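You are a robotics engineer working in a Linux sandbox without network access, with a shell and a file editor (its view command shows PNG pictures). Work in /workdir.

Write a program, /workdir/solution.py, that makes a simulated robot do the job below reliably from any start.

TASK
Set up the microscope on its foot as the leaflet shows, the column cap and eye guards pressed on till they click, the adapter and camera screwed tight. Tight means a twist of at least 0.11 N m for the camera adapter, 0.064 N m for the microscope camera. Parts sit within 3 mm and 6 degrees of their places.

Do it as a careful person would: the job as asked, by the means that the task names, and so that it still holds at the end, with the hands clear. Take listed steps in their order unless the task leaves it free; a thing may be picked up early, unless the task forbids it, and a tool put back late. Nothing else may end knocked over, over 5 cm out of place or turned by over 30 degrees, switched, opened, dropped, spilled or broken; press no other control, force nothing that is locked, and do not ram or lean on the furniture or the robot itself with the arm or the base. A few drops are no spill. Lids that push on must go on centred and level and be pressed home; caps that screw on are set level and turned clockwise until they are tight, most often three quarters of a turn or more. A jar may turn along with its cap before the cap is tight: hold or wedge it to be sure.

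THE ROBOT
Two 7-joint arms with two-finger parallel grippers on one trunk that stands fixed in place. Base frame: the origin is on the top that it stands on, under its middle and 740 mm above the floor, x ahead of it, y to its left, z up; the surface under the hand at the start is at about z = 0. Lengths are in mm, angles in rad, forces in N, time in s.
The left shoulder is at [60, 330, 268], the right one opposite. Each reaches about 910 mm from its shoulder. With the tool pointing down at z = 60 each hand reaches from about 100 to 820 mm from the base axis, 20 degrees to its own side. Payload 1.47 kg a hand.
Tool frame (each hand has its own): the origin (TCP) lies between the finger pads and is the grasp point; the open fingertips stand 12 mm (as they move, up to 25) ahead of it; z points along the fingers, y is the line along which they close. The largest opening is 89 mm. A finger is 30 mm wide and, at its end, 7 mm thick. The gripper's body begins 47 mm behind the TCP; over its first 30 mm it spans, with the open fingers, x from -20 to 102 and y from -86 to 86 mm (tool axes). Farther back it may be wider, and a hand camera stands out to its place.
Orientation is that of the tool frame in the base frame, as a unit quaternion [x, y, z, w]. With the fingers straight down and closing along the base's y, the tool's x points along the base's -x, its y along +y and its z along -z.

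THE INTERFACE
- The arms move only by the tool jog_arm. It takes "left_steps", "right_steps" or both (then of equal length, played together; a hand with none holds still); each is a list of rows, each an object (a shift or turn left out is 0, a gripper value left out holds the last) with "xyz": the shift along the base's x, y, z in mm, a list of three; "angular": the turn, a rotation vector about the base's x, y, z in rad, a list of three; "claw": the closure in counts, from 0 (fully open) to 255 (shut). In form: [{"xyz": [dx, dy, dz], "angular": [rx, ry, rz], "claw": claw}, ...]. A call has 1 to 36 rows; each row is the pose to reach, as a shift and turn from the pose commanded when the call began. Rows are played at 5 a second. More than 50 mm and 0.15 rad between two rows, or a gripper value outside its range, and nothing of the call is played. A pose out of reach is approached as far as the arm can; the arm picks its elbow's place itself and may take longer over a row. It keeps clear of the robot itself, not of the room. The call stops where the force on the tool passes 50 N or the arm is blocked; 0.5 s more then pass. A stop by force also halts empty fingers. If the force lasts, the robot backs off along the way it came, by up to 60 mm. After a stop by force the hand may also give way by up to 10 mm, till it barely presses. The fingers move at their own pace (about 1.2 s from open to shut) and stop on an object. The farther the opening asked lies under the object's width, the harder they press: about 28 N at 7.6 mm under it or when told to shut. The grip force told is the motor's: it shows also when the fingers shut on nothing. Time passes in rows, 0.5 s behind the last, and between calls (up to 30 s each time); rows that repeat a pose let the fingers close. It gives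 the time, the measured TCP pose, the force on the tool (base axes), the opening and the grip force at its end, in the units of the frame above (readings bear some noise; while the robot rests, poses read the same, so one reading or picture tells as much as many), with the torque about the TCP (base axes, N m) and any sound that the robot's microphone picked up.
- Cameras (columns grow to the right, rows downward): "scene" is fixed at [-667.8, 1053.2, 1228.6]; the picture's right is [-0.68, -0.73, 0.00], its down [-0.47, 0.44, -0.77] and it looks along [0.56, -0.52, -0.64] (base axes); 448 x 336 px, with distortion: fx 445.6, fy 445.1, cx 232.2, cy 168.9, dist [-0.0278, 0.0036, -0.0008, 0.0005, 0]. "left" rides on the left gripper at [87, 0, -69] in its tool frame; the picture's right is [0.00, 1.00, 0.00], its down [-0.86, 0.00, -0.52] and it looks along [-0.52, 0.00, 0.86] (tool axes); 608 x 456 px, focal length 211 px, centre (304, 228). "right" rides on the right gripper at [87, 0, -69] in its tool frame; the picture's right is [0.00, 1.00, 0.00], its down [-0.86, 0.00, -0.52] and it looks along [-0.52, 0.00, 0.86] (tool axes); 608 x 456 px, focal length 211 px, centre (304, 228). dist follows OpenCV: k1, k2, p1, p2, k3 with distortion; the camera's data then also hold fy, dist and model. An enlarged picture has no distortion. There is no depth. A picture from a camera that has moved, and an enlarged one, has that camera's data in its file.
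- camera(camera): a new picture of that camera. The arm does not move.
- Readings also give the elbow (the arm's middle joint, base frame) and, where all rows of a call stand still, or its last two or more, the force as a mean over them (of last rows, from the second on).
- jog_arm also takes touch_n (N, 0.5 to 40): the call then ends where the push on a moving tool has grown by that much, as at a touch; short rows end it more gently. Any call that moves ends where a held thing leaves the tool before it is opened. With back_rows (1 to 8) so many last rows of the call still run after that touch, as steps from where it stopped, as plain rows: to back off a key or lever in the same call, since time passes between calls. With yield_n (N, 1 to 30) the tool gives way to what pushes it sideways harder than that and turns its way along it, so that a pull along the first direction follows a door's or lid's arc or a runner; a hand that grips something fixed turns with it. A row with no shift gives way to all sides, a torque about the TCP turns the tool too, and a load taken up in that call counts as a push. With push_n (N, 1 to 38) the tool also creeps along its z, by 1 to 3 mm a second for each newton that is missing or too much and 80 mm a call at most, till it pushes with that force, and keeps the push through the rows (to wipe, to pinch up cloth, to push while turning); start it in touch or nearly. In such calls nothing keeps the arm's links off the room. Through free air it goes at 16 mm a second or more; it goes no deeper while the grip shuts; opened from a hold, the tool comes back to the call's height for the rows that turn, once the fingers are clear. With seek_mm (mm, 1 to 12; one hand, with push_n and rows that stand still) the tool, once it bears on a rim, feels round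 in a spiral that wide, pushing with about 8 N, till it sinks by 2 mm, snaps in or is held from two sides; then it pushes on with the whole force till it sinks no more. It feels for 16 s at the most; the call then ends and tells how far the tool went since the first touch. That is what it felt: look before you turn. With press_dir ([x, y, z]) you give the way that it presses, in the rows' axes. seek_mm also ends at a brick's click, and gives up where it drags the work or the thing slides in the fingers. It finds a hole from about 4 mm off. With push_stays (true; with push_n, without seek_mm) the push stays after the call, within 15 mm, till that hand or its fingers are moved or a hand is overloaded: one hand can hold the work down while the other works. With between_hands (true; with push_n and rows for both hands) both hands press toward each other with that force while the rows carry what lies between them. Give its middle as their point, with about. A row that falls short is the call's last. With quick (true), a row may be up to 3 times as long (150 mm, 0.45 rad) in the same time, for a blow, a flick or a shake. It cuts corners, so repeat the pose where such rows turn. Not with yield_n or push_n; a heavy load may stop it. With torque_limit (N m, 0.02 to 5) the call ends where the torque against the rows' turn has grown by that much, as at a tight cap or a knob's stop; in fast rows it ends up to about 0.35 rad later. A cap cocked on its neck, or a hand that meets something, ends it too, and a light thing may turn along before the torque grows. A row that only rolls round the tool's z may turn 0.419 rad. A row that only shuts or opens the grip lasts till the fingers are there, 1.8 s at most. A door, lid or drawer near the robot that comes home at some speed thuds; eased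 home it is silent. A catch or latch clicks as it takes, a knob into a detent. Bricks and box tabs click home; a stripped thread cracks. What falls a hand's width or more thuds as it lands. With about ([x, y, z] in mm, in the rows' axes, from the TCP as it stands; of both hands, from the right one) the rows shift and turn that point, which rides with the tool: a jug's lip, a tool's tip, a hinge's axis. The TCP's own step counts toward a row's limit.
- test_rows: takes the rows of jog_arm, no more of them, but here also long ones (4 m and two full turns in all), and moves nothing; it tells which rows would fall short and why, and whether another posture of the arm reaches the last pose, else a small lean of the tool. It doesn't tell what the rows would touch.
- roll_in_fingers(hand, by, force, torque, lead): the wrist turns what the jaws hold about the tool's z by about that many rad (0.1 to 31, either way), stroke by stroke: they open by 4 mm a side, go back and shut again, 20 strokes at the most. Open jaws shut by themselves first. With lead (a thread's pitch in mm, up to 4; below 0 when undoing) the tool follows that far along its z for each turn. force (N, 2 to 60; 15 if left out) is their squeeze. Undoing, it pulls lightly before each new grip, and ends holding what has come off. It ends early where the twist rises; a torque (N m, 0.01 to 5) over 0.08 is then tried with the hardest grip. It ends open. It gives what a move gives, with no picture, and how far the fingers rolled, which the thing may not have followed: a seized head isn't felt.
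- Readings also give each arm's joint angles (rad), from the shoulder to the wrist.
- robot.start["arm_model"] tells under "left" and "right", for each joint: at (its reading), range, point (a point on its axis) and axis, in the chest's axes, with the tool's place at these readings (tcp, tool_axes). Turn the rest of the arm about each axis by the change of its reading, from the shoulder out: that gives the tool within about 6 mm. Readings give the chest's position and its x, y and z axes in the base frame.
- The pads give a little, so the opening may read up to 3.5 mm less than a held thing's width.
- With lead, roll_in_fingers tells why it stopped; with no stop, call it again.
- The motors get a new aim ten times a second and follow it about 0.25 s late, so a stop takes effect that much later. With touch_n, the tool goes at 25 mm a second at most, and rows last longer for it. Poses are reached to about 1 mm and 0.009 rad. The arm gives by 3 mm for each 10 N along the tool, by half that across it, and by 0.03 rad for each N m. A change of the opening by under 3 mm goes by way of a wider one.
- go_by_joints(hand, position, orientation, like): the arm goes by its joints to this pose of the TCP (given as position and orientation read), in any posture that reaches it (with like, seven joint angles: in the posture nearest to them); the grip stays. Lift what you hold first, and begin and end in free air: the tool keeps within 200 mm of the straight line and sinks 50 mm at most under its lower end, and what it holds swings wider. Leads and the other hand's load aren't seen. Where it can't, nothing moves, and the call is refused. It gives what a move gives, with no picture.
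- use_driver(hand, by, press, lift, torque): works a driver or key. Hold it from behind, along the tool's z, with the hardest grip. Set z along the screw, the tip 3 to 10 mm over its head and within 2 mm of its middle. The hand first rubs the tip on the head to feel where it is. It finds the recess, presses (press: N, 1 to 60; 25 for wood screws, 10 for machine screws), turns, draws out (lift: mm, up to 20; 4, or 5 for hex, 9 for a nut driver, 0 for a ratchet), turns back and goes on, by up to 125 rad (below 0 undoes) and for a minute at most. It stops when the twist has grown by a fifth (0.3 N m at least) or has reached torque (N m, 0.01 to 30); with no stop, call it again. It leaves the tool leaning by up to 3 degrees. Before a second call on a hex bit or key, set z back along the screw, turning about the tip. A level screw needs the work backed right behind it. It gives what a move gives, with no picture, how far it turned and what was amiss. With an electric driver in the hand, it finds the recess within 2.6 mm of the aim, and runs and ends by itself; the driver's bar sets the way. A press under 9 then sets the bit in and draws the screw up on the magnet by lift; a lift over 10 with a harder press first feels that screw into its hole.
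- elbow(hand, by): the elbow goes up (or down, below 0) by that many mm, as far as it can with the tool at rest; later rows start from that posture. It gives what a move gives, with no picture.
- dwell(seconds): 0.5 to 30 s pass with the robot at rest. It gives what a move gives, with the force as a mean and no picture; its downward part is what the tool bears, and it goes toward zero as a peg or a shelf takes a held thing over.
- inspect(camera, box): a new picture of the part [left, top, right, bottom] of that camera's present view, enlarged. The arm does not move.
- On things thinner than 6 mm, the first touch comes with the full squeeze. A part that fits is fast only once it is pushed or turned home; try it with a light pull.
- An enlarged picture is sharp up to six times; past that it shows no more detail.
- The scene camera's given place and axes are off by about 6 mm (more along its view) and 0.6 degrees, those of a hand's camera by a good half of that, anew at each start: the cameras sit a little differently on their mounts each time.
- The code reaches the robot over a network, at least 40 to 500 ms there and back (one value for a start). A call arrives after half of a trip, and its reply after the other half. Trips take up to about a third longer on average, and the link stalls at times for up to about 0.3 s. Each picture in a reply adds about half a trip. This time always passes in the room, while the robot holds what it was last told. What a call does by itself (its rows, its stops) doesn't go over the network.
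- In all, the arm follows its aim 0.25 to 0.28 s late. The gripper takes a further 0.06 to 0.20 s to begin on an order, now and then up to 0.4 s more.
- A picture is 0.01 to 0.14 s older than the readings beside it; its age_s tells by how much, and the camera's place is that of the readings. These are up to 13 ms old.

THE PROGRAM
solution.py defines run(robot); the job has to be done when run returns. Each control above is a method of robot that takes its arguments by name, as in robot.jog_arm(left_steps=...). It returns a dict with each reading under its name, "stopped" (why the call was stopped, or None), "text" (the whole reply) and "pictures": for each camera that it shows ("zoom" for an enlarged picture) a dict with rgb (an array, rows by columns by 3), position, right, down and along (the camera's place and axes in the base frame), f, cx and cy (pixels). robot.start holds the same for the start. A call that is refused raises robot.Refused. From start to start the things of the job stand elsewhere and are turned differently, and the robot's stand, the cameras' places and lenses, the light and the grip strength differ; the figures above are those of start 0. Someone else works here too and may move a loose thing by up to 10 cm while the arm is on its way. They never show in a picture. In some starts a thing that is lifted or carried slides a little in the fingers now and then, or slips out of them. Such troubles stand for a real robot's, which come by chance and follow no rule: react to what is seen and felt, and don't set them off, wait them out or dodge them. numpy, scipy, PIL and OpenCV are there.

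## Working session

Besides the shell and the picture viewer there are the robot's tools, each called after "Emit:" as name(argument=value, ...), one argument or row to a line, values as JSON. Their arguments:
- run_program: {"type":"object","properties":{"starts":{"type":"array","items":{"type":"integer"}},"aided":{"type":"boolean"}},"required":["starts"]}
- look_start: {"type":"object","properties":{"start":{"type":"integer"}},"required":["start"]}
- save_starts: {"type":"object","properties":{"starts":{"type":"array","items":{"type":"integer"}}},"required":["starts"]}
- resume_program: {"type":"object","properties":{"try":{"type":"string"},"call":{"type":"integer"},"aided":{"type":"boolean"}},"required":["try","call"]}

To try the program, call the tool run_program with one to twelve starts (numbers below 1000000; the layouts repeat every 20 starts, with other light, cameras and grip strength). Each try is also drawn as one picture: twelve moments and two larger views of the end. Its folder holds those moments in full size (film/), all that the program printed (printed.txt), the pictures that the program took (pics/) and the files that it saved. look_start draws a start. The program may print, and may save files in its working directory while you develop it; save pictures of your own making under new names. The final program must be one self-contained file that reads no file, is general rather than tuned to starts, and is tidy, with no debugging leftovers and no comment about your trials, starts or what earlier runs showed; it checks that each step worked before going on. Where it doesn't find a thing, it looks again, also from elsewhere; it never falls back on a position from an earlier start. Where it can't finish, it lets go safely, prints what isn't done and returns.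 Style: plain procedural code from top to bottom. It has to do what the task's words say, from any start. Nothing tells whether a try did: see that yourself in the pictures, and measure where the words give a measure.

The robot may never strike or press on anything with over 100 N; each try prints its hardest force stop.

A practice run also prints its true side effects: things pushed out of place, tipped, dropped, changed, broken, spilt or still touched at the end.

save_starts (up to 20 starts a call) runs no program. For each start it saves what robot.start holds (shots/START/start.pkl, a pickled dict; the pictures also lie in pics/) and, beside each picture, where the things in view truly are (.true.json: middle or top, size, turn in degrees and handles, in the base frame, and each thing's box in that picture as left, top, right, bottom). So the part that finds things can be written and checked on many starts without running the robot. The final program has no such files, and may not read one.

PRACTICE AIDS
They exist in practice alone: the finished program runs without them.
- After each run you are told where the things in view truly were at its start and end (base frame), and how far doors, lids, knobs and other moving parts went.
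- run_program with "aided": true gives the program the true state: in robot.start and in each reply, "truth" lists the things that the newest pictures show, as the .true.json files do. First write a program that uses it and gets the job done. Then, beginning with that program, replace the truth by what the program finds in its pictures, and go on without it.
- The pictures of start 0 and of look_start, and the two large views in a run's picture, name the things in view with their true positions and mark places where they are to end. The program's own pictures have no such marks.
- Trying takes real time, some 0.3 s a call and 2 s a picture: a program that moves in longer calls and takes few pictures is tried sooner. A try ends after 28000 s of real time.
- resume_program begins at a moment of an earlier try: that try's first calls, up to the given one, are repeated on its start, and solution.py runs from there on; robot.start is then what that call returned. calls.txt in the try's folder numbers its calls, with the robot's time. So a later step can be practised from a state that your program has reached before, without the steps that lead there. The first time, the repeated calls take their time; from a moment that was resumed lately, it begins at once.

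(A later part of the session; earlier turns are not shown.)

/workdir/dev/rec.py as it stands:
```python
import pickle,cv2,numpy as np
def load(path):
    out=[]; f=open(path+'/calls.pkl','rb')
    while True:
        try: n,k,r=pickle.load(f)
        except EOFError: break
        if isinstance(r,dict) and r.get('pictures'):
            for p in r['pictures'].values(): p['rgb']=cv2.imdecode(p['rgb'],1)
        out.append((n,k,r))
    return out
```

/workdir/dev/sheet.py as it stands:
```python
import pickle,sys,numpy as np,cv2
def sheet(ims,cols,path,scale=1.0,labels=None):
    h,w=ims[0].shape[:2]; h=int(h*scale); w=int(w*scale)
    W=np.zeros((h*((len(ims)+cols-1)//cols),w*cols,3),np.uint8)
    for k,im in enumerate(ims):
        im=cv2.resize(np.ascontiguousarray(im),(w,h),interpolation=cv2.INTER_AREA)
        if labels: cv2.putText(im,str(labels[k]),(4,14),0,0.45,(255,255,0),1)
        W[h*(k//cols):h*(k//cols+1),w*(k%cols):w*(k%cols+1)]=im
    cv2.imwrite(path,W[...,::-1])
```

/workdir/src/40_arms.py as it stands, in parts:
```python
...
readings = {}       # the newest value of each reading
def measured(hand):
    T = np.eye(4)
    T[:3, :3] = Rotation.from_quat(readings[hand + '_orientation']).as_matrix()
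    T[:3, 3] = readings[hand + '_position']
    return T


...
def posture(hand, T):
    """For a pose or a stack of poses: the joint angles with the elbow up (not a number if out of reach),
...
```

Emit:
run_program(
  starts=[17,18,4,10,14,13],
  aided=true,
)

```text
start 17: the program ran to its end; ended at 512 s after 233 calls; force stops 0; side effects: none; picture: runs/015_start17/film.png
truly, at the start (base frame, mm): microscope foot middle [367.0, 87.0, 39.0], turned -89.0 degrees; board clamp middle [591.0, 63.0, 8.0], turned 175.0 degrees; practice board middle [272.0, 305.0, 14.0], turned -90.0 degrees; spot lamp middle [481.0, 298.0, 34.0], turned 175.0 degrees; spot lamp middle [364.0, 364.0, 34.0], turned 156.0 degrees; microscope column middle [514.0, 478.0, 97.0], turned -23.0 degrees; spacer sleeve middle [371.0, 279.0, 18.0], turned 7.0 degrees; focus bracket middle [609.0, 234.0, 32.0], turned 159.0 degrees; zoom body middle [175.0, -81.0, 48.0], turned -44.0 degrees; prism head middle [466.0, -165.0, 35.0], turned 85.0 degrees; microscope eyepiece middle [170.0, 97.0, 25.0], turned 68.0 degrees; microscope eyepiece middle [314.0, -229.0, 25.0], turned 101.0 degrees; eye guard middle [131.0, -214.0, 7.0], turned -113.0 degrees; eye guard middle [363.0, -111.0, 7.0], turned 88.0 degrees; camera adapter middle [298.0, -381.0, 18.0], turned -108.0 degrees; microscope camera middle [482.0, -322.0, 20.0], turned 143.0 degrees
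truly, at the end (base frame, mm): microscope foot middle [367.0, 87.0, 39.0], turned -89.0 degrees; board clamp middle [353.0, 86.0, 26.0], turned -89.0 degrees; practice board middle [353.0, 86.0, 32.0], turned -90.0 degrees; spot lamp middle [352.0, 144.0, 52.0], turned -90.0 degrees; spot lamp middle [353.0, 29.0, 52.0], turned 91.0 degrees; microscope column middle [447.0, 87.0, 115.0], turned -89.0 degrees; spacer sleeve middle [447.0, 87.0, 96.0], turned 91.0 degrees; focus bracket middle [393.0, 86.0, 145.0], turned -89.0 degrees; zoom body middle [352.0, 85.0, 151.0], turned 90.0 degrees; prism head middle [466.0, -165.0, 35.0], turned 85.0 degrees; microscope eyepiece middle [170.0, 97.0, 25.0], turned 68.0 degrees; microscope eyepiece middle [314.0, -229.0, 25.0], turned 101.0 degrees; column cap middle [446.0, 86.0, 211.0], turned -135.0 degrees; eye guard middle [131.0, -214.0, 7.0], turned -113.0 degrees; eye guard middle [363.0, -111.0, 7.0], turned 88.0 degrees; camera adapter middle [298.0, -381.0, 18.0], turned -108.0 degrees

start 18: the program ran to its end; ended at 1009 s after 448 calls; force stops 0; side effects: none; picture: runs/015_start18/film.png
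truly, at the start (base frame, mm): microscope foot middle [375.0, 9.0, 39.0], turned -91.0 degrees; board clamp middle [530.0, 146.0, 8.0], turned 12.0 degrees; practice board middle [272.0, 205.0, 14.0], turned -90.0 degrees; spot lamp middle [455.0, 394.0, 34.0], turned 119.0 degrees; spot lamp middle [463.0, 248.0, 34.0], turned 32.0 degrees; microscope column middle [371.0, 302.0, 97.0], turned 176.0 degrees; spacer sleeve middle [202.0, 288.0, 18.0], turned -16.0 degrees; focus bracket middle [593.0, 2.0, 32.0], turned -18.0 degrees; zoom body middle [155.0, -153.0, 48.0], turned 162.0 degrees; prism head middle [422.0, -163.0, 35.0], turned -73.0 degrees; microscope eyepiece middle [352.0, -277.0, 25.0], turned 160.0 degrees; microscope eyepiece middle [448.0, -499.0, 25.0], turned 54.0 degrees; column cap middle [470.0, 330.0, 7.0], turned -107.0 degrees; eye guard middle [215.0, -479.0, 7.0], turned -147.0 degrees; eye guard middle [386.0, -360.0, 7.0], turned 11.0 degrees; camera adapter middle [174.0, -272.0, 18.0], turned -80.0 degrees
truly, at the end (base frame, mm): microscope foot middle [375.0, 9.0, 39.0], turned -91.0 degrees; board clamp middle [361.0, 9.0, 26.0], turned 89.0 degrees; practice board middle [361.0, 9.0, 32.0], turned -91.0 degrees; spot lamp middle [360.0, -48.0, 52.0], turned 89.0 degrees; spot lamp middle [361.0, 65.0, 52.0], turned -91.0 degrees; microscope column middle [455.0, 7.0, 115.0], turned 89.0 degrees; spacer sleeve middle [455.0, 7.0, 96.0], turned -90.0 degrees; focus bracket middle [400.0, 8.0, 145.0], turned -91.0 degrees; zoom body middle [360.0, 9.0, 151.0], turned 89.0 degrees; prism head middle [354.0, 9.0, 219.0], turned -92.0 degrees; microscope eyepiece middle [313.0, -21.0, 248.0], turned -121.0 degrees; microscope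 eyepiece middle [315.0, 41.0, 248.0], turned -73.0 degrees; column cap middle [454.0, 7.0, 211.0], turned 148.0 degrees; eye guard middle [278.0, 37.0, 25.0], turned -50.0 degrees; eye guard middle [313.0, -102.0, 7.0], turned -158.0 degrees; camera adapter middle [445.0, -518.0, 16.0], turned 179.0 degrees

start 4: the program ran to its end; ended at 492 s after 182 calls; force stops 0; side effects: none; picture: runs/015_start4/film.png
truly, at the start (base frame, mm): microscope foot middle [367.0, -138.0, 39.0], turned -93.0 degrees; board clamp middle [355.0, 217.0, 8.0], turned -86.0 degrees; practice board middle [272.0, 105.0, 14.0], turned -90.0 degrees; spot lamp middle [134.0, 187.0, 34.0], turned 82.0 degrees; spot lamp middle [462.0, 198.0, 34.0], turned -85.0 degrees; microscope column middle [424.0, 9.0, 97.0], turned 30.0 degrees; spacer sleeve middle [589.0, 115.0, 18.0], turned 0.0 degrees; focus bracket middle [573.0, -28.0, 32.0], turned -172.0 degrees; zoom body middle [154.0, -148.0, 48.0], turned 100.0 degrees; prism head middle [370.0, -397.0, 35.0], turned -109.0 degrees; microscope eyepiece middle [142.0, -452.0, 25.0], turned -25.0 degrees; microscope eyepiece middle [433.0, -492.0, 25.0], turned -2.0 degrees; column cap middle [541.0, 266.0, 7.0], turned 64.0 degrees; eye guard middle [470.0, -280.0, 7.0], turned -135.0 degrees; eye guard middle [214.0, -361.0, 7.0], turned 158.0 degrees; camera adapter middle [174.0, -267.0, 18.0], turned -116.0 degrees
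truly, at the end (base frame, mm): microscope foot middle [367.0, -138.0, 39.0], turned -93.0 degrees; board clamp middle [353.0, -137.0, 26.0], turned 87.0 degrees; practice board middle [353.0, -136.0, 32.0], turned -93.0 degrees; spot lamp middle [350.0, -194.0, 52.0], turned 87.0 degrees; spot lamp middle [355.0, -80.0, 52.0], turned -93.0 degrees; microscope column middle [447.0, -142.0, 115.0], turned -93.0 degrees; spacer sleeve middle [447.0, -142.0, 96.0], turned -93.0 degrees; focus bracket middle [572.0, 64.0, 32.0], turned 166.0 degrees; zoom body middle [154.0, -148.0, 48.0], turned 100.0 degrees; prism head middle [370.0, -397.0, 35.0], turned -109.0 degrees; microscope eyepiece middle [142.0, -452.0, 25.0], turned -25.0 degrees; microscope eyepiece middle [433.0, -492.0, 25.0], turned -2.0 degrees; column cap middle [541.0, 266.0, 7.0], turned 64.0 degrees; eye guard middle [470.0, -280.0, 7.0], turned -135.0 degrees; eye guard middle [214.0, -361.0, 7.0], turned 158.0 degrees; camera adapter middle [174.0, -267.0, 18.0], turned -116.0 degrees

start 10: the program ran to its end; ended at 191 s after 71 calls; force stops 0; side effects: none; picture: runs/015_start10/film.png
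truly, at the start (base frame, mm): microscope foot middle [293.0, 67.0, 39.0], turned -88.0 degrees; board clamp middle [476.0, 388.0, 8.0], turned 95.0 degrees; practice board middle [272.0, 305.0, 14.0], turned -90.0 degrees; spot lamp middle [449.0, 308.0, 34.0], turned 175.0 degrees; spot lamp middle [545.0, 255.0, 34.0], turned -32.0 degrees; microscope column middle [530.0, 502.0, 97.0], turned -62.0 degrees; spacer sleeve middle [567.0, 174.0, 18.0], turned -74.0 degrees; focus bracket middle [356.0, 210.0, 32.0], turned -89.0 degrees; zoom body middle [231.0, -137.0, 48.0], turned -177.0 degrees; prism head middle [465.0, -249.0, 35.0], turned 87.0 degrees; microscope eyepiece middle [435.0, -346.0, 25.0], turned 40.0 degrees; microscope eyepiece middle [319.0, -139.0, 25.0], turned 109.0 degrees; column cap middle [335.0, 445.0, 7.0], turned 66.0 degrees; eye guard middle [385.0, -135.0, 7.0], turned -89.0 degrees; microscope camera middle [349.0, -316.0, 20.0], turned 142.0 degrees; leaflet middle [647.0, -141.0, 133.0], turned -88.0 degrees
truly, at the end (base frame, mm): microscope foot middle [293.0, 67.0, 39.0], turned -88.0 degrees; board clamp middle [557.0, 336.0, 8.0], turned 89.0 degrees; practice board middle [272.0, 305.0, 14.0], turned -90.0 degrees; spot lamp middle [449.0, 308.0, 34.0], turned 175.0 degrees; spot lamp middle [545.0, 255.0, 34.0], turned -32.0 degrees; microscope column middle [530.0, 502.0, 97.0], turned -62.0 degrees; spacer sleeve middle [567.0, 174.0, 18.0], turned -74.0 degrees; focus bracket middle [356.0, 210.0, 32.0], turned -89.0 degrees; zoom body middle [231.0, -137.0, 48.0], turned -177.0 degrees; prism head middle [465.0, -249.0, 35.0], turned 87.0 degrees; microscope eyepiece middle [435.0, -346.0, 25.0], turned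 40.0 degrees; microscope eyepiece middle [319.0, -139.0, 25.0], turned 109.0 degrees; column cap middle [335.0, 445.0, 7.0], turned 66.0 degrees; eye guard middle [240.0, -261.0, 7.0], turned -143.0 degrees; eye guard middle [385.0, -135.0, 7.0], turned -89.0 degrees; camera adapter middle [141.0, -229.0, 18.0], turned -88.0 degrees

start 14: the program ran to its end; ended at 639 s after 262 calls; force stops 0; side effects: none; picture: runs/015_start14/film.png
truly, at the start (base frame, mm): microscope foot middle [375.0, -137.0, 39.0], turned -92.0 degrees; board clamp middle [591.0, 103.0, 8.0], turned -16.0 degrees; practice board middle [272.0, 105.0, 14.0], turned -90.0 degrees; spot lamp middle [347.0, 121.0, 34.0], turned -114.0 degrees; spot lamp middle [406.0, 193.0, 34.0], turned 32.0 degrees; microscope column middle [585.0, -179.0, 97.0], turned 33.0 degrees; spacer sleeve middle [198.0, 256.0, 18.0], turned -72.0 degrees; focus bracket middle [582.0, -46.0, 32.0], turned -169.0 degrees; zoom body middle [341.0, -431.0, 48.0], turned 180.0 degrees; prism head middle [462.0, -325.0, 35.0], turned -86.0 degrees; microscope eyepiece middle [367.0, -308.0, 25.0], turned 143.0 degrees; microscope eyepiece middle [172.0, -478.0, 25.0], turned 75.0 degrees; column cap middle [474.0, 100.0, 7.0], turned -50.0 degrees; eye guard middle [225.0, -273.0, 7.0], turned 72.0 degrees; eye guard middle [459.0, -484.0, 7.0], turned -9.0 degrees; camera adapter middle [197.0, -192.0, 18.0], turned 131.0 degrees
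truly, at the end (base frame, mm): microscope foot middle [375.0, -137.0, 39.0], turned -92.0 degrees; board clamp middle [360.0, -137.0, 26.0], turned -92.0 degrees; practice board middle [360.0, -136.0, 32.0], turned -92.0 degrees; spot lamp middle [361.0, -80.0, 52.0], turned -92.0 degrees; spot lamp middle [358.0, -194.0, 52.0], turned 88.0 degrees; microscope column middle [454.0, -139.0, 115.0], turned -92.0 degrees; spacer sleeve middle [454.0, -139.0, 96.0], turned 88.0 degrees; focus bracket middle [400.0, -137.0, 145.0], turned -92.0 degrees; zoom body middle [359.0, -135.0, 151.0], turned -91.0 degrees; prism head middle [353.0, -135.0, 219.0], turned -91.0 degrees; microscope eyepiece middle [313.0, -166.0, 248.0], turned 169.0 degrees; microscope eyepiece middle [172.0, -478.0, 25.0], turned 75.0 degrees; column cap middle [453.0, -139.0, 211.0], turned -77.0 degrees; eye guard middle [225.0, -273.0, 7.0], turned 72.0 degrees; eye guard middle [459.0, -484.0, 7.0], turned -9.0 degrees; camera adapter middle [197.0, -192.0, 18.0], turned 131.0 degrees
^^^^^^^^^^^^^^^^^^^^^^^^^^^^^^^^^^^^^^^^^^^^^
  File "solution.py", line 614, in play
    readings.update(robot.jog_arm(**{hand + '_steps': rows}, **options))
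                    ~~~~~~~~~~~~~^^^^^^^^^^^^^^^^^^^^^^^^^^^^^^^^^^^^^^
  File "solution.py", line 1133, in call
    try: r = getattr(s._r, name)(**k)
             ~~~~~~~~~~~~~~~~~~~^^^^^
           ~~~~~~~~~~~~^^
Refused: row 1 steps farther than a row can; nothing moved

start 13: the program ran to its end; ended at 185 s after 56 calls; force stops 0; side effects: none; picture: runs/015_start13/film.png
truly, at the start (base frame, mm): microscope foot middle [359.0, 103.0, 39.0], turned -87.0 degrees; board clamp middle [304.0, 443.0, 8.0], turned 100.0 degrees; spot lamp middle [465.0, 458.0, 34.0], turned -13.0 degrees; microscope column middle [65.0, 211.0, 97.0], turned 56.0 degrees; spacer sleeve middle [113.0, 491.0, 18.0], turned 172.0 degrees; focus bracket middle [379.0, 273.0, 32.0], turned -90.0 degrees; zoom body middle [287.0, -326.0, 48.0], turned -102.0 degrees; prism head middle [362.0, -125.0, 35.0], turned 150.0 degrees; microscope eyepiece middle [264.0, -238.0, 25.0], turned -65.0 degrees; microscope eyepiece middle [173.0, -103.0, 25.0], turned -108.0 degrees; column cap middle [565.0, 246.0, 7.0], turned 154.0 degrees; eye guard middle [82.0, -121.0, 7.0], turned 100.0 degrees; eye guard middle [180.0, 85.0, 7.0], turned 177.0 degrees; camera adapter middle [439.0, -251.0, 18.0], turned -56.0 degrees; microscope camera middle [251.0, -60.0, 20.0], turned 6.0 degrees; lid middle [621.0, 530.0, 116.0], turned -94.0 degrees
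truly, at the end (base frame, mm): microscope foot middle [359.0, 103.0, 39.0], turned -87.0 degrees; board clamp middle [344.0, 103.0, 26.0], turned -87.0 degrees; spot lamp middle [247.0, 264.0, 34.0], turned -100.0 degrees; spot lamp middle [465.0, 458.0, 34.0], turned -13.0 degrees; microscope column middle [65.0, 211.0, 97.0], turned 56.0 degrees; spacer sleeve middle [113.0, 491.0, 18.0], turned 172.0 degrees; focus bracket middle [379.0, 273.0, 32.0], turned -90.0 degrees; zoom body middle [287.0, -326.0, 48.0], turned -102.0 degrees; prism head middle [362.0, -125.0, 35.0], turned 150.0 degrees; microscope eyepiece middle [264.0, -238.0, 25.0], turned -65.0 degrees; microscope eyepiece middle [173.0, -103.0, 25.0], turned -108.0 degrees; column cap middle [565.0, 246.0, 7.0], turned 154.0 degrees; eye guard middle [82.0, -121.0, 7.0], turned 100.0 degrees; eye guard middle [180.0, 85.0, 7.0], turned 177.0 degrees; camera adapter middle [439.0, -251.0, 18.0], turned -56.0 degrees; microscope camera middle [251.0, -60.0, 20.0], turned 6.0 degrees
```

```bash
cd /workdir; sed -n '/PLAN cap/,$p' runs/015_start18/log.txt | grep -v -E "travel.*True|down|gripped" | sed 's/the commanded pose.*//; s/the force on the tool changed by as much as was asked/TOUCH/' | cut -c1-230 | awk '/turn/{n++; if(n>6)next}1'
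```

```text
177 t408 PLAN cap 0.24 left [-0.0, -0.0, 27.4][-90.0, 0.0, 180.0]
179 t414 seen cap [470.5, 330.0, 0.0][103.6, 0.0, 0.0] 0.95 (0.65 2.94)
187 t429 held [-0.1, 0.2, 0.3][0.0, -0.0, 0.0] 0.94
187 t429 parent column [-1.1, -1.0, 0.2][0.2, -0.0, 0.0] 0.92
190 t432 aligned [-0.58, 0.08, 14.02] [0.1, 0.2, 0.9] [0.0, -0.04, -0.02] 30.1 
191 t435 touch [1.07, -0.65, 9.22] [-1.09, -0.42, 1.3] [0.04, 0.03, 0.01] 30.1 stopped in row 8 (left hand): TOUCH; 
192 t437 push [1.09, -2.05, -7.98] [-6.36, 3.39, 16.6] [0.05, 0.12, 0.05] 29.8 heard: snap
193 t439 open [0.79, -1.95, -7.98] [-0.2, -0.1, -0.0] [0.02, -0.01, 0.01] 39.5 
195 t441 placed cap [0.6, -0.1, 2.4][-0.1, 0.6, 0.1] 0.95
195 t441 PLAN zoom 0.43 left [-0.0, -0.0, 79.8][-90.0, 0.0, 180.0]
199 t451 seen zoom [155.3, -152.6, -0.0][161.6, -0.0, 0.0] 0.98 (1.04 0.71)
205 t464 held [0.8, 0.2, -0.8][0.1, -0.6, -0.2] 0.9
205 t464 parent bracket [0.4, 0.6, 0.2][0.2, 0.0, 0.0] 0.91
208 t468 aligned [-0.23, -0.26, 35.04] [-0.29, -0.31, -5.0] [0.02, -0.02, 0.02] 54.2 
209 t471 touch [-0.32, -0.19, 1.14] [0.95, 3.12, 1.3] [0.13, 0.01, -0.01] 54.2 
210 t474 push [-0.62, -0.25, 1.04] [3.44, 3.56, 6.5] [0.12, -0.09, 0.05] 54.2 
211 t476 push [-0.66, -0.26, 1.04] [2.73, 4.25, 7.6] [0.14, -0.07, 0.03] 54.2 
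212 t478 open [-0.27, -0.05, 1.24] [-0.39, -0.51, 0.5] [-0.02, -0.0, 0.02] 63.4 
214 t480 placed zoom [-0.0, 0.1, 1.0][-0.7, 0.2, 0.4] 0.9
214 t480 PLAN head 0.13 left [0.0, 19.0, 41.8][90.0, 0.0, 180.0]
216 t484 seen head [426.3, -161.3, 0.1][-73.0, 0.0, -0.0] 0.98 (0.78 0.22)
222 t497 held [1.1, 0.2, -0.3][0.2, -0.4, -0.1] 0.97
222 t497 parent zoom [0.4, -1.0, 0.6][-0.4, 0.0, 0.1] 0.94
225 t501 aligned [0.2, 0.33, 16.86] [-0.2, -0.2, -3.7] [0.07, 0.01, -0.06] 54.2 
226 t503 touch [-0.33, -0.06, 12.69] [0.01, -0.6, -3.0] [0.04, -0.05, -0.01] 54.2 stopped in row 8 (left hand): TOUCH; 
227 t506 push [0.3, 0.05, 1.19] [-1.31, -5.23, 7.6] [-0.03, 0.14, 0.01] 54.2 
228 t508 push [0.5, 0.06, 1.19] [-1.41, -5.33, 7.2] [-0.03, 0.15, 0.03] 54.2 
229 t510 open [0.4, -0.05, 1.29] [-0.31, 0.69, -0.6] [-0.0, 0.02, 0.02] 63.8 
231 t512 placed head [0.1, -1.1, 0.7][0.1, 0.1, 0.4] 0.95
231 t512 PLAN eyepiece 0.14 left [-0.0, -0.0, 47.4][-90.0, 0.0, 180.0]
233 t517 seen eyepiece [351.5, -276.6, 0.0][93.9, 0.0, 0.0] 0.97 (0.34 0.72)
240 t535 held [0.9, 0.4, -0.4][-0.0, -0.5, 0.1] 0.97
240 t535 parent head [-0.4, -2.2, 0.1][0.4, 0.1, 0.2] 0.94
242 t538 aligned [-0.41, 0.22, 21.72] [-0.51, -0.46, -1.51] [-0.02, -0.03, -0.0] 29.8 
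243 t541 touch [-0.08, -1.06, -0.23] [1.23, -1.62, 1.13] [-0.01, -0.03, -0.03] 29.8 
244 t543 push [2.49, 0.61, -1.18] [0.24, -2.06, 10.84] [0.03, 0.16, 0.02] 29.8 
245 t545 open [1.93, -0.15, -0.85] [-0.11, -0.1, -0.66] [0.02, -0.01, 0.01] 39.5 
247 t547 placed eyepiece [3.2, -2.2, -2.6][-0.3, -2.8, -3.2] 0.74
247 t547 PLAN eyepiece 0.16 right [-0.0, -0.0, 47.4][-90.0, 0.0, 180.0]
252 t563 seen eyepiece [448.1, -498.5, 0.0][7.6, 0.0, 0.0] 0.95 (1.89 7.63)
261 t585 held [-0.1, 0.1, 1.3][0.0, -0.3, 0.0] 0.95
261 t585 parent head [0.8, -3.0, 0.1][1.5, -0.1, 0.3] 0.98
263 t588 aligned [0.33, -0.06, 22.24] [-0.8, -0.13, -0.16] [-0.0, 0.02, 0.01] 29.6 
264 t590 touch [-1.14, -0.22, 19.51] [0.11, -1.06, -0.12] [-0.02, -0.06, 0.0] 29.6 stopped in row 6 (right hand): TOUCH; 
265 t592 push [-2.51, 0.5, -1.18] [1.13, -1.27, 11.75] [0.05, -0.19, -0.03] 29.6 
266 t594 open [-1.96, -0.5, -0.92] [0.79, 0.51, 0.01] [0.01, 0.01, 0.0] 40.5 
268 t596 placed eyepiece [-2.3, -1.9, -3.3][0.5, 1.8, -3.2] 0.83
268 t596 PLAN guard 0.38 right [-0.0, -0.0, 27.1][-90.0, 0.0, 180.0]
271 t607 seen guard [386.6, -360.4, 0.0][84.9, -0.0, 0.0] 0.97 (0.97 1.23)
279 t625 held [-0.9, 0.1, -0.7][-0.0, 0.1, -0.0] 0.96
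279 t625 parent eyepiece [-0.7, -0.0, -0.1][-0.0, -0.0, 0.0] 0.68
280 t627 aligned [-0.27, 0.62, 9.6] [-0.11, 0.42, 0.07] [0.01, -0.01, -0.0] 34.1 
281 t629 touch [-0.17, 0.65, 4.7] [0.41, -0.23, 0.53] [0.0, 0.01, 0.01] 34.1 stopped in row 7 (right hand): TOUCH; 
282 t631 push [-2.16, 2.57, -1.7] [4.38, -1.31, 16.66] [-0.17, -0.13, 0.06] 33.5 
283 t634 open [-1.39, 2.4, -1.09] [-0.49, -0.88, -0.36] [0.03, 0.0, -0.0] 45.3 
285 t636 placed guard [-0.8, -0.2, 0.6][0.6, 0.4, -0.1] 0.55
285 t636 PLAN guard 0.95 right [-0.0, -0.0, 27.1][-90.0, 0.0, 180.0]
289 t649 seen guard [215.1, -479.4, 0.0][1.3, 0.0, 0.0] 0.97 (1.06 1.94)
297 t667 held [-0.2, 0.0, -0.1][0.0, -0.6, -0.0] 0.93
297 t667 parent eyepiece [-1.1, -1.1, 0.1][0.0, 0.0, 0.0] 0.92
300 t671 aligned [0.08, 0.3, 9.54] [0.27, 0.14, 0.45] [-0.02, -0.02, 0.01] 34.8 
301 t673 touch [0.05, -0.68, 3.43] [-0.81, -0.54, 0.31] [0.02, -0.01, -0.01] 34.8 stopped in row 8 (right hand): TOUCH; 
302 t675 push [2.94, -4.65, -3.65] [2.8, -2.65, 14.97] [0.08, -0.19, 0.0] 34.9 
303 t678 open [3.05, -4.47, -3.12] [-0.34, -0.49, 0.32] [-0.0, 0.01, -0.01] 45.0 
305 t680 placed guard [0.4, -0.4, -1.2][0.3, -0.0, 0.8] 0.44
305 t680 PLAN adapter 3.28 right [-0.0, -11.6, 41.0][-90.0, 30.0, -180.0]
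308 t688 seen adapter [173.1, -272.4, 0.0][116.0, -0.0, 0.0] 0.9 (0.72 1.11)
316 t705 held [0.6, 0.1, -1.9][0.0, 0.4, -0.0] 0.88
316 t705 parent head [-0.4, -2.3, 0.5][-1.7, -0.0, 0.1] 0.94
319 t709 aligned [0.01, -0.32, 11.76] [0.09, 0.3, -1.0] [-0.01, 0.01, -0.03] 31.4 
320 t711 touch [-0.84, -0.56, 8.58] [0.21, -0.4, 0.8] [-0.05, -0.02, 0.03] 31.4 stopped in row 7 (right hand): TOUCH; 
321 t713 push [-0.96, -0.68, 8.5] [-0.01, 0.8, 4.0] [0.03, -0.04, 0.01] 31.4 
322 t716 push [-1.16, -0.59, 8.4] [0.88, 1.01, 4.1] [0.05, -0.06, -0.02] 31.4 
323 t718 turn 0.40 [-3.87, 0.4, 10.84] [4.81, -0.32, 7.6] [0.01, -0.25, -0.01] 31.4 
324 t721 turn 0.80 [-9.62, 0.15, 14.25] [0.39, 0.81, 3.1] [0.06, -0.02, -0.0] 31.4 
325 t723 turn 1.20 [-11.03, 2.9, 17.14] [2.41, -0.66, 5.3] [0.06, -0.07, -0.01] 31.4 
326 t725 turn 1.60 [-12.04, 6.37, 19.77] [1.32, -1.38, 4.3] [0.04, -0.07, -0.02] 31.4 
327 t728 turn 2.00 [-11.44, 9.65, 21.84] [1.02, -1.18, 3.5] [0.01, -0.01, 0.04] 31.4 
328 t730 turn 2.40 [-8.36, 12.62, 22.69] [1.71, -0.27, 3.9] [0.07, -0.06, -0.03] 31.4 
367 t824 rest [-5.29, 31.46, 5.45] [-0.83, 1.99, 1.4] [0.05, 0.04, 0.01] 0.0 
368 t826 open [-6.21, 32.37, 7.28] [-1.87, 4.07, 2.8] [0.07, 0.02, 0.06] 42.3 
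370 t828 placed adapter [0.0, -1.3, 0.1][-0.2, -0.3, -0.0] 0.11
370 t828 PLAN camera 0.61 right [-0.0, -0.0, 39.0][-90.0, 0.0, 180.0]
374 t836 seen camera [305.1, -392.4, -0.0][51.8, 0.0, -0.0] 0.98 (0.87 0.38)
382 t853 held [0.2, 0.1, -1.3][0.1, 1.3, -0.0] 0.97
382 t853 parent adapter [1.1, -0.2, 0.1][0.0, 0.0, 0.0] 0.44
384 t855 aligned [0.15, -0.28, 8.59] [0.32, -1.19, -0.3] [0.02, -0.01, -0.01] 45.8 
385 t857 touch [0.85, 0.35, -2.51] [-0.11, 0.6, -0.6] [0.06, -0.01, 0.01] 45.8 
386 t860 push [1.05, 0.15, -19.41] [-0.22, 1.3, -1.8] [-0.0, 0.04, -0.02] 45.8 
443 t997 open [1.33, -0.22, -34.79] [0.1, 0.0, -0.0] [0.03, 0.0, -0.02] 56.6 
445 t999 placed camera [2.4, -0.3, 5.3][-4.6, 0.9, -1.4] 0.23
448 t1009 END real 2356 cpu 128
```

```bash
cd /workdir && cat > dev/pics.py <<'E'
import sys; sys.path.insert(0,'/workdir/dev')
from rec import load
import numpy as np,cv2
C=load(sys.argv[1]); ims=[]
for a in sys.argv[2:]:
    p=list(C[int(a)][2]['pictures'].values())[0]; im=cv2.resize(p['rgb'],(608,456)); im=np.uint8(255*(im/255.)**0.7)[...,::-1].copy()
    cv2.putText(im,a,(5,20),0,0.7,(0,255,255),2); ims.append(im)
n=3 if len(ims)>4 or len(ims)==3 else 2
while len(ims)%n: ims.append(0*ims[0])
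cv2.imwrite('/workdir/v/a.png',np.vstack([np.hstack(ims[i:i+n]) for i in range(0,len(ims),n)]))
E
python dev/pics.py runs/015_start18 279 285 297 305 316 374
```

```text
(no output)
```

View /workdir/v/a.png

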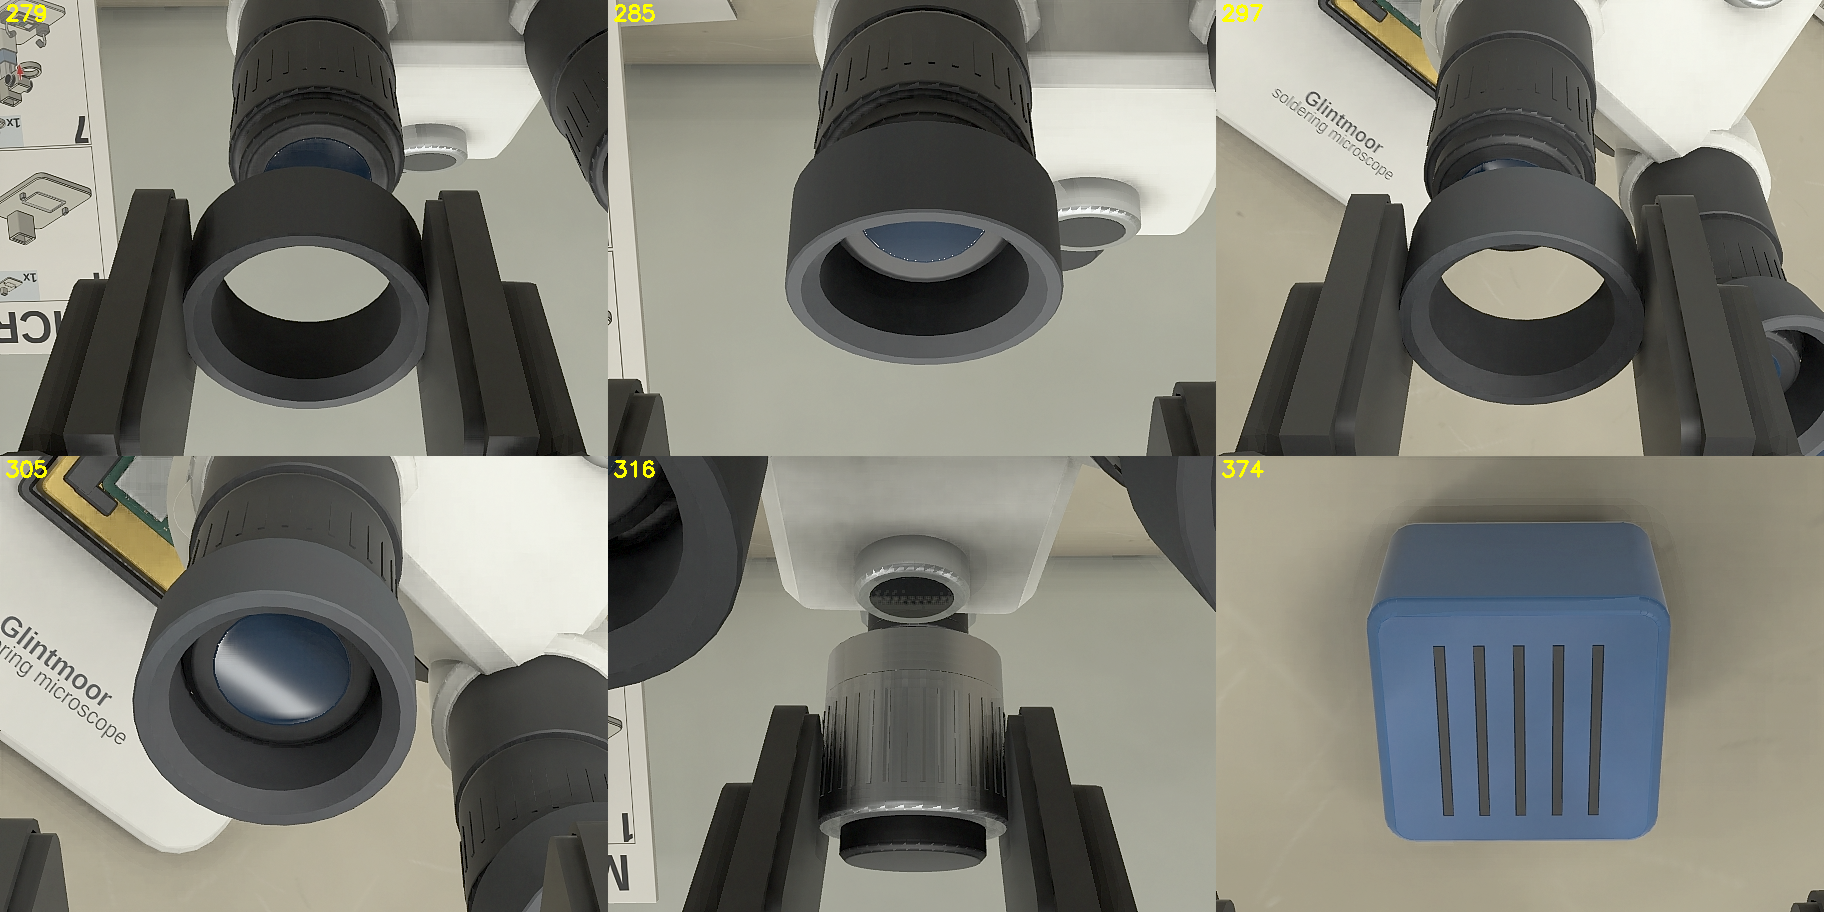

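```bash
cd /workdir && for s in 17 4 10 14 13; do echo == $s; grep -v -E "^ |^$|Traceback" runs/015_start$s/log.txt | tail -n 9 | sed 's/the commanded pose.*//; s/the force on the tool changed by as much as was asked/TOUCH/' | cut -c1-170; done; grep -E "^[0-9]+ t[0-9]+ \[" runs/015_start13/log.txt | sed 's/, -\?0.0\]/]/g; s/, -\?0.0\]/]/g'| cut -c1-1100; grep -h -E "placed" runs/015_start1[47]/log.txt | cut -d' ' -f4- | sort | tr '\n' ';'
```

```text
== 17
227 t498 open [-2.79, 0.09, 2.05] [-0.19, 1.3, 0.1] [-0.01, -0.04, 0.02] 63.5 
229 t499 placed zoom [1.6, -0.1, 1.0][-0.3, 0.2, 0.4] 0.92
229 t499 PLAN head 1.32 left [0.0, 19.0, 41.8][90.0, 0.0, 180.0]
231 t508 travel left [442.7, -162.0, 116.8][174.4, -0.0, -180.0] False None [-11.63, 62.22, 155.79] [3.06, -0.9, -1.59, 1.44, -0.9, 1.64, -1.09]
231 t508 PLAN head 1.32 left [0.0, 19.0, 41.8][90.0, 0.0, 180.0]
232 t510 travel left [442.7, -162.0, 116.8][174.4, -0.0, -180.0] False None [-11.93, 62.12, 156.79] [3.06, -0.88, -1.61, 1.45, -0.88, 1.62, -1.11]
232 t510 PLAN head 1.32 left [0.0, 19.0, 41.8][90.0, 0.0, 180.0]
233 t512 travel left [442.7, -162.0, 116.8][174.4, -0.0, -180.0] False None [-11.13, 60.42, 156.09] [3.06, -0.91, -1.58, 1.44, -0.9, 1.63, -1.15]
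233 t512 END real 941 cpu 112
== 4
171 t464 seen bracket [583.9, -78.1, 0.0][-171.4, 0.0, 0.0] 0.07 (4.87 2.7)
173 t470 down [-0.32, -0.19, 0.59]
174 t473 gripped 0.2 22.2 [0.2, -1.4, 0.0]
176 t477 PLAN bracket 0.13 right [0.0, -47.0, 26.8][90.0, 0.0, 180.0]
177 t480 travel right [576.9, -31.6, 101.8][-81.4, -0.0, -180.0] True None [0.48, 0.21, -1.71] [0.55, 0.56, -0.04, 1.65, 0.03, 0.93, 1.92]
178 t480 seen bracket [586.6, -75.8, 0.0][-169.5, 0.0, 0.0] 0.06 (3.51 1.93)
179 t485 down [0.76, 0.7, 0.08]
180 t488 gripped 0.0 22.0 [0.0, -2.6, 0.8]
182 t491 END real 804 cpu 108
== 10
60 t169 seen clamp [473.2, 379.3, -0.0][97.3, -0.0, -0.0] 0.04 (9.88 2.58)
61 t174 down [-0.73, 0.48, -0.39]
62 t176 gripped 0.0 18.1 [-0.2, 0.0, 0.7]
64 t179 PLAN clamp 0.63 left [0.0, -0.0, 26.3][-0.0, 0.0, 180.0]
65 t181 travel left [473.2, 379.3, 101.3][97.3, -0.0, 180.0] True None [-0.03, 0.28, -0.99] [-0.05, 0.03, -0.07, 2.42, 0.01, 0.7, 1.57]
66 t181 seen clamp [472.5, 373.2, -0.0][96.0, -0.0, -0.0] 0.06 (6.17 1.3)
68 t186 down [0.37, -0.19, 0.51]
69 t188 gripped 0.1 15.8 [-0.5, -0.5, 0.1]
71 t191 END real 469 cpu 97
== 14
255 t625 push [-0.86, -0.77, -0.68] [-0.17, 3.5, 13.61] [0.13, 0.12, 0.03] 29.4 
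256 t628 open [0.2, 0.36, -0.46] [0.85, -0.1, 0.86] [0.0, 0.0, 0.0] 40.5 
258 t630 placed eyepiece [-2.0, -0.8, 4.1][-1.0, 0.1, -2.9] 0.84
258 t630 PLAN eyepiece 1.86 right [-0.0, -4.7, 50.7][-90.0, 15.0, 180.0]
260 t638 travel right [173.6, -481.2, 125.7][-50.7, 15.0, -180.0] True None [-0.53, 0.0, 0.17] [0.13, -1.16, -1.01, 2.82, -0.75, 1.55, 0.71]
261 t638 seen eyepiece [171.5, -477.0, 0.0][28.4, -0.0, 0.0] 0.95 (1.07 10.91)
262 t638 REFUSED jog_arm row 1 steps farther than a row can; nothing moved
Refused: row 1 steps farther than a row can; nothing moved
262 t638 END real 1083 cpu 124
== 13
48 t127 [-95.0, 685.0, -495.0, 995.0] ((foot [359.4, 103.1, 0.0][-87.2, -0.0, -0.0] None) (cap [565.0, 245.4, 0.0][-0.3, 0.0, 0.0] (1.35 0.98)) (sleeve [112.5, 490.2, 0.0
48 t127 PLAN clamp 1.0 left [0.0, -0.0, 26.3][-0.0, 0.0, 180.0]
50 t167 travel left [303.9, 442.6, 101.3][99.5, 0.0, -180.0] True None [-0.11, 0.24, 1.23] [-1.26, -0.74, 0.92, 2.85, 0.73, 0.94, 0.76]
51 t167 seen clamp [304.1, 443.8, -0.0][99.7, 0.0, 0.0] 0.95 (1.26 0.23)
52 t172 down [-0.4, 0.1, -1.07]
53 t174 gripped 54.2 27.4 [-0.1, 0.4, -0.5]
56 t185 travel left [344.5, 102.4, 58.3][-87.2, -0.0, 180.0] False stopped in row 13 (left hand): the held thing left the tool; 
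56 t185 LOST 16.4
56 t185 END real 463 cpu 99
48 t127 [-95.0, 685.0, -495.0, 995.0] ((foot [359.4, 103.1][-87.2] None) (cap [565.0, 245.4][-0.3] (1.35 0.98)) (sleeve [112.5, 490.2][171.7] (1.21 0.7)) (camera [251.5, -60.1][5.0] (1.21 0.71)) (clamp [303.9, 442.6][99.5] (1.19 0.79)) (lamp [248.2, 270.4][-98.8] (1.18 0.68)) (zoom [286.4, -325.9][78.8] (1.13 0.64)) (eyepiece [172.9, -103.5][7.4] (1.13 0.55)) (bracket [432.7, 273.2][-89.5] (1.09 0.62)) (guard [180.5, 84.0][-0.5] (1.08 0.5)) (guard [81.3, -121.0][-2.1] (1.07 0.39)) (head [359.3, -128.4][149.9] (1.02 0.46)) (board [222.0, 354.5, 12.0][-90.6] (1.01 0.55)) (adapter [438.8, -250.9][1.1] (0.99 0.58)) (lamp [456.6, 461.2][-52.1] (0.96 0.38)) (eyepiece [263.5, -238.0][-0.8] (0.92 0.5)))
board [-0.1, 0.9, -0.7][-0.3, 0.2, -0.0] 0.94;board [0.3, 0.5, -0.7][-0.2, 0.2, 0.1] 0.94;bracket [-0.0, -0.1, 1.1][0.2, 0.3, 0.3] 0.76;bracket [0.5, -0.8, 0.3][-0.1, 0.2, -0.5] 0.92;cap [-0.2, -0.1, 2.4][0.0, 0.4, 0.1] 0.95;cap [1.0, -1.1, 2.4][0.1, 0.1, -0.1] 0.95;clamp [-1.2, 0.3, 0.7][-0.0, 0.2, -0.3] 0.9;clamp [1.2, 0.4, 0.5][0.0, -0.8, -0.0] 0.95;column [-0.1, 0.2, 0.6][-0.1, -0.1, 0.0] 0.97;column [-0.7, -0.2, 0.6][-0.0, 0.0, 0.1] 0.99;eyepiece [-2.0, -0.8, 4.1][-1.0, 0.1, -2.9] 0.84;head [-0.9, -1.0, 0.8][0.1, 0.3, 0.5] 0.95;lamp [-0.2, 0.1, 0.9][0.0, -0.3, -0.2] 0.92;lamp [-0.7, 0.1, 1.2][-0.0, -0.3, 0.1] 0.94;lamp [0.1, 0.1, 0.2][0.0, 0.4, 0.1] 0.93;lamp [0.1, 0.3, 0.3][0.5, 0.3, 0.0] 0.93;sleeve [-0.4, 0.5, 0.1][0.5, -0.0, 0.4] 0.97;sleeve [0.4, -0.4, 0.3][-0.1, -0.2, 0.1] 0.97;zoom [-0.9, -2.0, 1.3][0.6, 0.0, -1.5] 0.85;zoom [1.6, -0.1, 1.0][-0.3, 0.2, 0.4] 0.92;
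```

```bash
cd /workdir && cat > /tmp/p.py <<'E'
import sys; sys.path.insert(0,'dev')
from data import *
for d,lo,hi in (('runs/015_start17',200,232),('runs/015_start18',0,0),('runs/015_start14',0,0)):
  C=load(d); readings.update(C[0][2]); mx=[]
  for i,(n,k,r) in enumerate(C):
    if n=='jog_arm' and isinstance(r,dict):
        h='left' if 'left_steps' in k else 'right'; readings.update(r); q=np.array(r[h+'_joint angles']); p=posture(h,measured(h))[0]
        if lo<=i<hi and len(k[h+'_steps'])>8: print(i,h,r[h+'_position'],q.round(1),p.round(1),r[h+'_elbow'])
        mx.append(abs(q[2]))
  print(d,np.percentile(mx,[50,80,90,100]).round(2))
E
python /tmp/p.py
```

```text
200 left [441.4, 85.6, 254.1] [ 2.7 -1.5 -1.   2.  -1.5  2.2 -1.1] [ 0.7 -0.1 -0.   2.2 -0.3  1.  -1.8] [339.9, 418.5, 313.8]
211 left [172.8, -83.2, 186.4] [ 2.9 -0.9 -1.3  2.2 -0.9  1.4 -0.4] [ 1.3 -0.1 -0.   2.3 -0.   1.  -1.1] [291.3, 327.7, 451.6]
214 left [176.0, -80.8, 76.9] [ 3.  -1.  -1.6  2.3 -1.1  1.2 -0.3] [ 1.3  0.1  0.   2.4  0.   0.6 -1. ] [306.4, 303.5, 435.1]
219 left [318.1, 35.6, 259.3] [ 2.2 -0.8 -1.1  2.2 -0.7  1.4  0.8] [ 0.9 -0.3 -0.   2.2 -0.   1.2  0.3] [206.7, 449.3, 495.8]
224 left [351.6, 85.1, 205.5] [ 2.  -0.7 -1.1  2.4 -0.7  1.2  1.3] [ 0.7 -0.3 -0.   2.4 -0.   1.   0.7] [172.2, 469.4, 504.1]
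230 left [408.2, -31.9, 273.4] [ 2.7 -0.8 -1.4  1.8 -0.8  1.6 -0.2] [ 0.8  0.1  0.   1.8  0.   1.2 -0.8] [277.1, 370.2, 469.0]
231 left [431.1, -99.8, 272.6] [ 3.1 -0.9 -1.6  1.4 -0.9  1.6 -1.1] [ 0.9  0.3  0.   1.5  0.   1.3 -1.6] [293.7, 294.3, 450.0]
runs/015_start17 [0.41 0.98 1.08 1.62]
runs/015_start18 [0.35 0.58 0.84 1.19]
runs/015_start14 [0.18 0.38 0.67 1.01]
```

```bash
cd /workdir && cat > /tmp/p.py <<'E'
import sys; sys.path.insert(0,'dev')
from data import *
C=load('runs/015_start13')
for i in range(53,57):
    n,k,r=C[i]; print(i,len(k['left_steps']),np.round([x['xyz'] for x in k['left_steps']][-9:]).tolist(),r['left_position'],r['left_finger_gap'],r['time'],r['stopped'],[l for l in r['text'].split('\n') if 'heard' in l])
for s,name in((10,'board clamp'),(4,'focus bracket')):
  C=load('runs/015_start%d'%s); last=None
  for i,(n,k,r) in enumerate(C):
    for t in r.get('truth',[]):
        if t['name']==name and t['centre']!=last: last=t['centre']; print(s,i,n,r.get('time'),last,r.get('left_position'),r.get('right_position'))
  print([ (i,n) for i,(n,k,r) in enumerate(C) if 'truth' in r][-12:])
E
python /tmp/p.py; grep -E "PLAN (clamp|bracket)" -A2 runs/015_start10/log.txt runs/015_start4/log.txt | cut -c1-150 | head -8
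```

```text
53 1 [[0.0, 0.0, 0.0]] [303.7, 443.8, 25.3] 54.2 174.5 None []
54 3 [[0.0, 0.0, 11.0], [0.0, 0.0, 21.0], [0.0, 0.0, 31.0]] [304.3, 443.3, 56.8] 54.2 176.1 None []
55 20 [[56.0, -94.0, 71.0], [60.0, -106.0, 71.0], [64.0, -119.0, 71.0], [67.0, -132.0, 71.0], [69.0, -145.0, 71.0], [71.0, -158.0, 71.0], [72.0, -172.0, 71.0], [73.0, -185.0, 71.0], [73.0, -199.0, 71.0]] [377.9, 244.9, 127.0] 54.2 181.1 None []
56 13 [[-9.0, -72.0, 1.0], [-12.0, -86.0, 1.0], [-17.0, -100.0, 1.0], [-22.0, -114.0, 1.0], [-27.0, -129.0, 1.0], [-33.0, -143.0, 1.0], [-33.0, -143.0, 1.0], [-33.0, -143.0, -34.0], [-33.0, -143.0, -69.0]] [346.4, 101.4, 60.7] 16.4 184.9 stopped in row 13 (left hand): the held thing left the tool; the commanded pose is now the measured one []
10 0 start 0.0 [476.0, 388.0, 8.0] [398.6, 235.4, 270.3] [456.6, -75.3, 259.9]
10 54 jog_arm 161.9 [557.0, 336.0, 8.0] [475.9, 387.7, 26.0] [241.0, -620.1, 339.6]
[(60, 'inspect'), (61, 'jog_arm'), (62, 'jog_arm'), (63, 'jog_arm'), (64, 'jog_arm'), (65, 'jog_arm'), (66, 'inspect'), (67, 'jog_arm'), (68, 'jog_arm'), (69, 'jog_arm'), (70, 'jog_arm'), (71, 'jog_arm')]
4 0 start 0.0 [573.0, -28.0, 32.0] [384.6, 74.3, 353.9] [401.5, -230.1, 306.5]
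4 163 jog_arm 448.1 [580.0, 29.0, 32.0] [240.4, 619.3, 341.9] [573.7, -34.0, 99.9]
4 164 inspect None [583.0, 56.0, 32.0] None None
4 167 jog_arm 456.8 [572.0, 60.0, 32.0] [240.5, 619.3, 341.9] [574.6, -33.6, 26.5]
4 174 jog_arm 472.7 [572.0, 61.0, 32.0] [240.4, 619.3, 341.9] [576.8, -32.2, 27.2]
4 180 jog_arm 487.6 [572.0, 63.0, 32.0] [240.4, 619.3, 341.9] [579.2, -29.4, 27.1]
4 181 jog_arm 489.8 [572.0, 64.0, 32.0] [240.5, 619.3, 341.9] [579.3, -28.2, 27.0]
[(171, 'inspect'), (172, 'jog_arm'), (173, 'jog_arm'), (174, 'jog_arm'), (175, 'jog_arm'), (176, 'jog_arm'), (177, 'jog_arm'), (178, 'inspect'), (179, 'jog_arm'), (180, 'jog_arm'), (181, 'jog_arm'), (182, 'jog_arm')]
runs/015_start10/log.txt:50 t119 PLAN clamp 0.62 left [0.0, -0.0, 26.3][-0.0, 0.0, 180.0]
runs/015_start10/log.txt-52 t157 travel left [476.1, 387.5, 101.3][94.8, -0.0, 180.0] True None [1.23, 0.09, -0.08] [-0.08, 0.04, -0.06, 2.4, 0.0, 0.7
runs/015_start10/log.txt-53 t157 seen clamp [477.1, 388.4, -0.0][94.7, -0.0, -0.0] 0.97 (1.36 0.1)
--
runs/015_start10/log.txt:58 t168 PLAN clamp 0.62 left [0.0, -0.0, 26.3][-0.0, 0.0, 180.0]
runs/015_start10/log.txt-59 t169 travel left [477.1, 388.4, 101.3][94.7, -0.0, 180.0] True None [0.43, 0.18, 0.41] [-0.08, 0.04, -0.07, 2.39, 0.01, 0.
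runs/015_start10/log.txt-60 t169 seen clamp [473.2, 379.3, -0.0][97.3, -0.0, -0.0] 0.04 (9.88 2.58)
--
```

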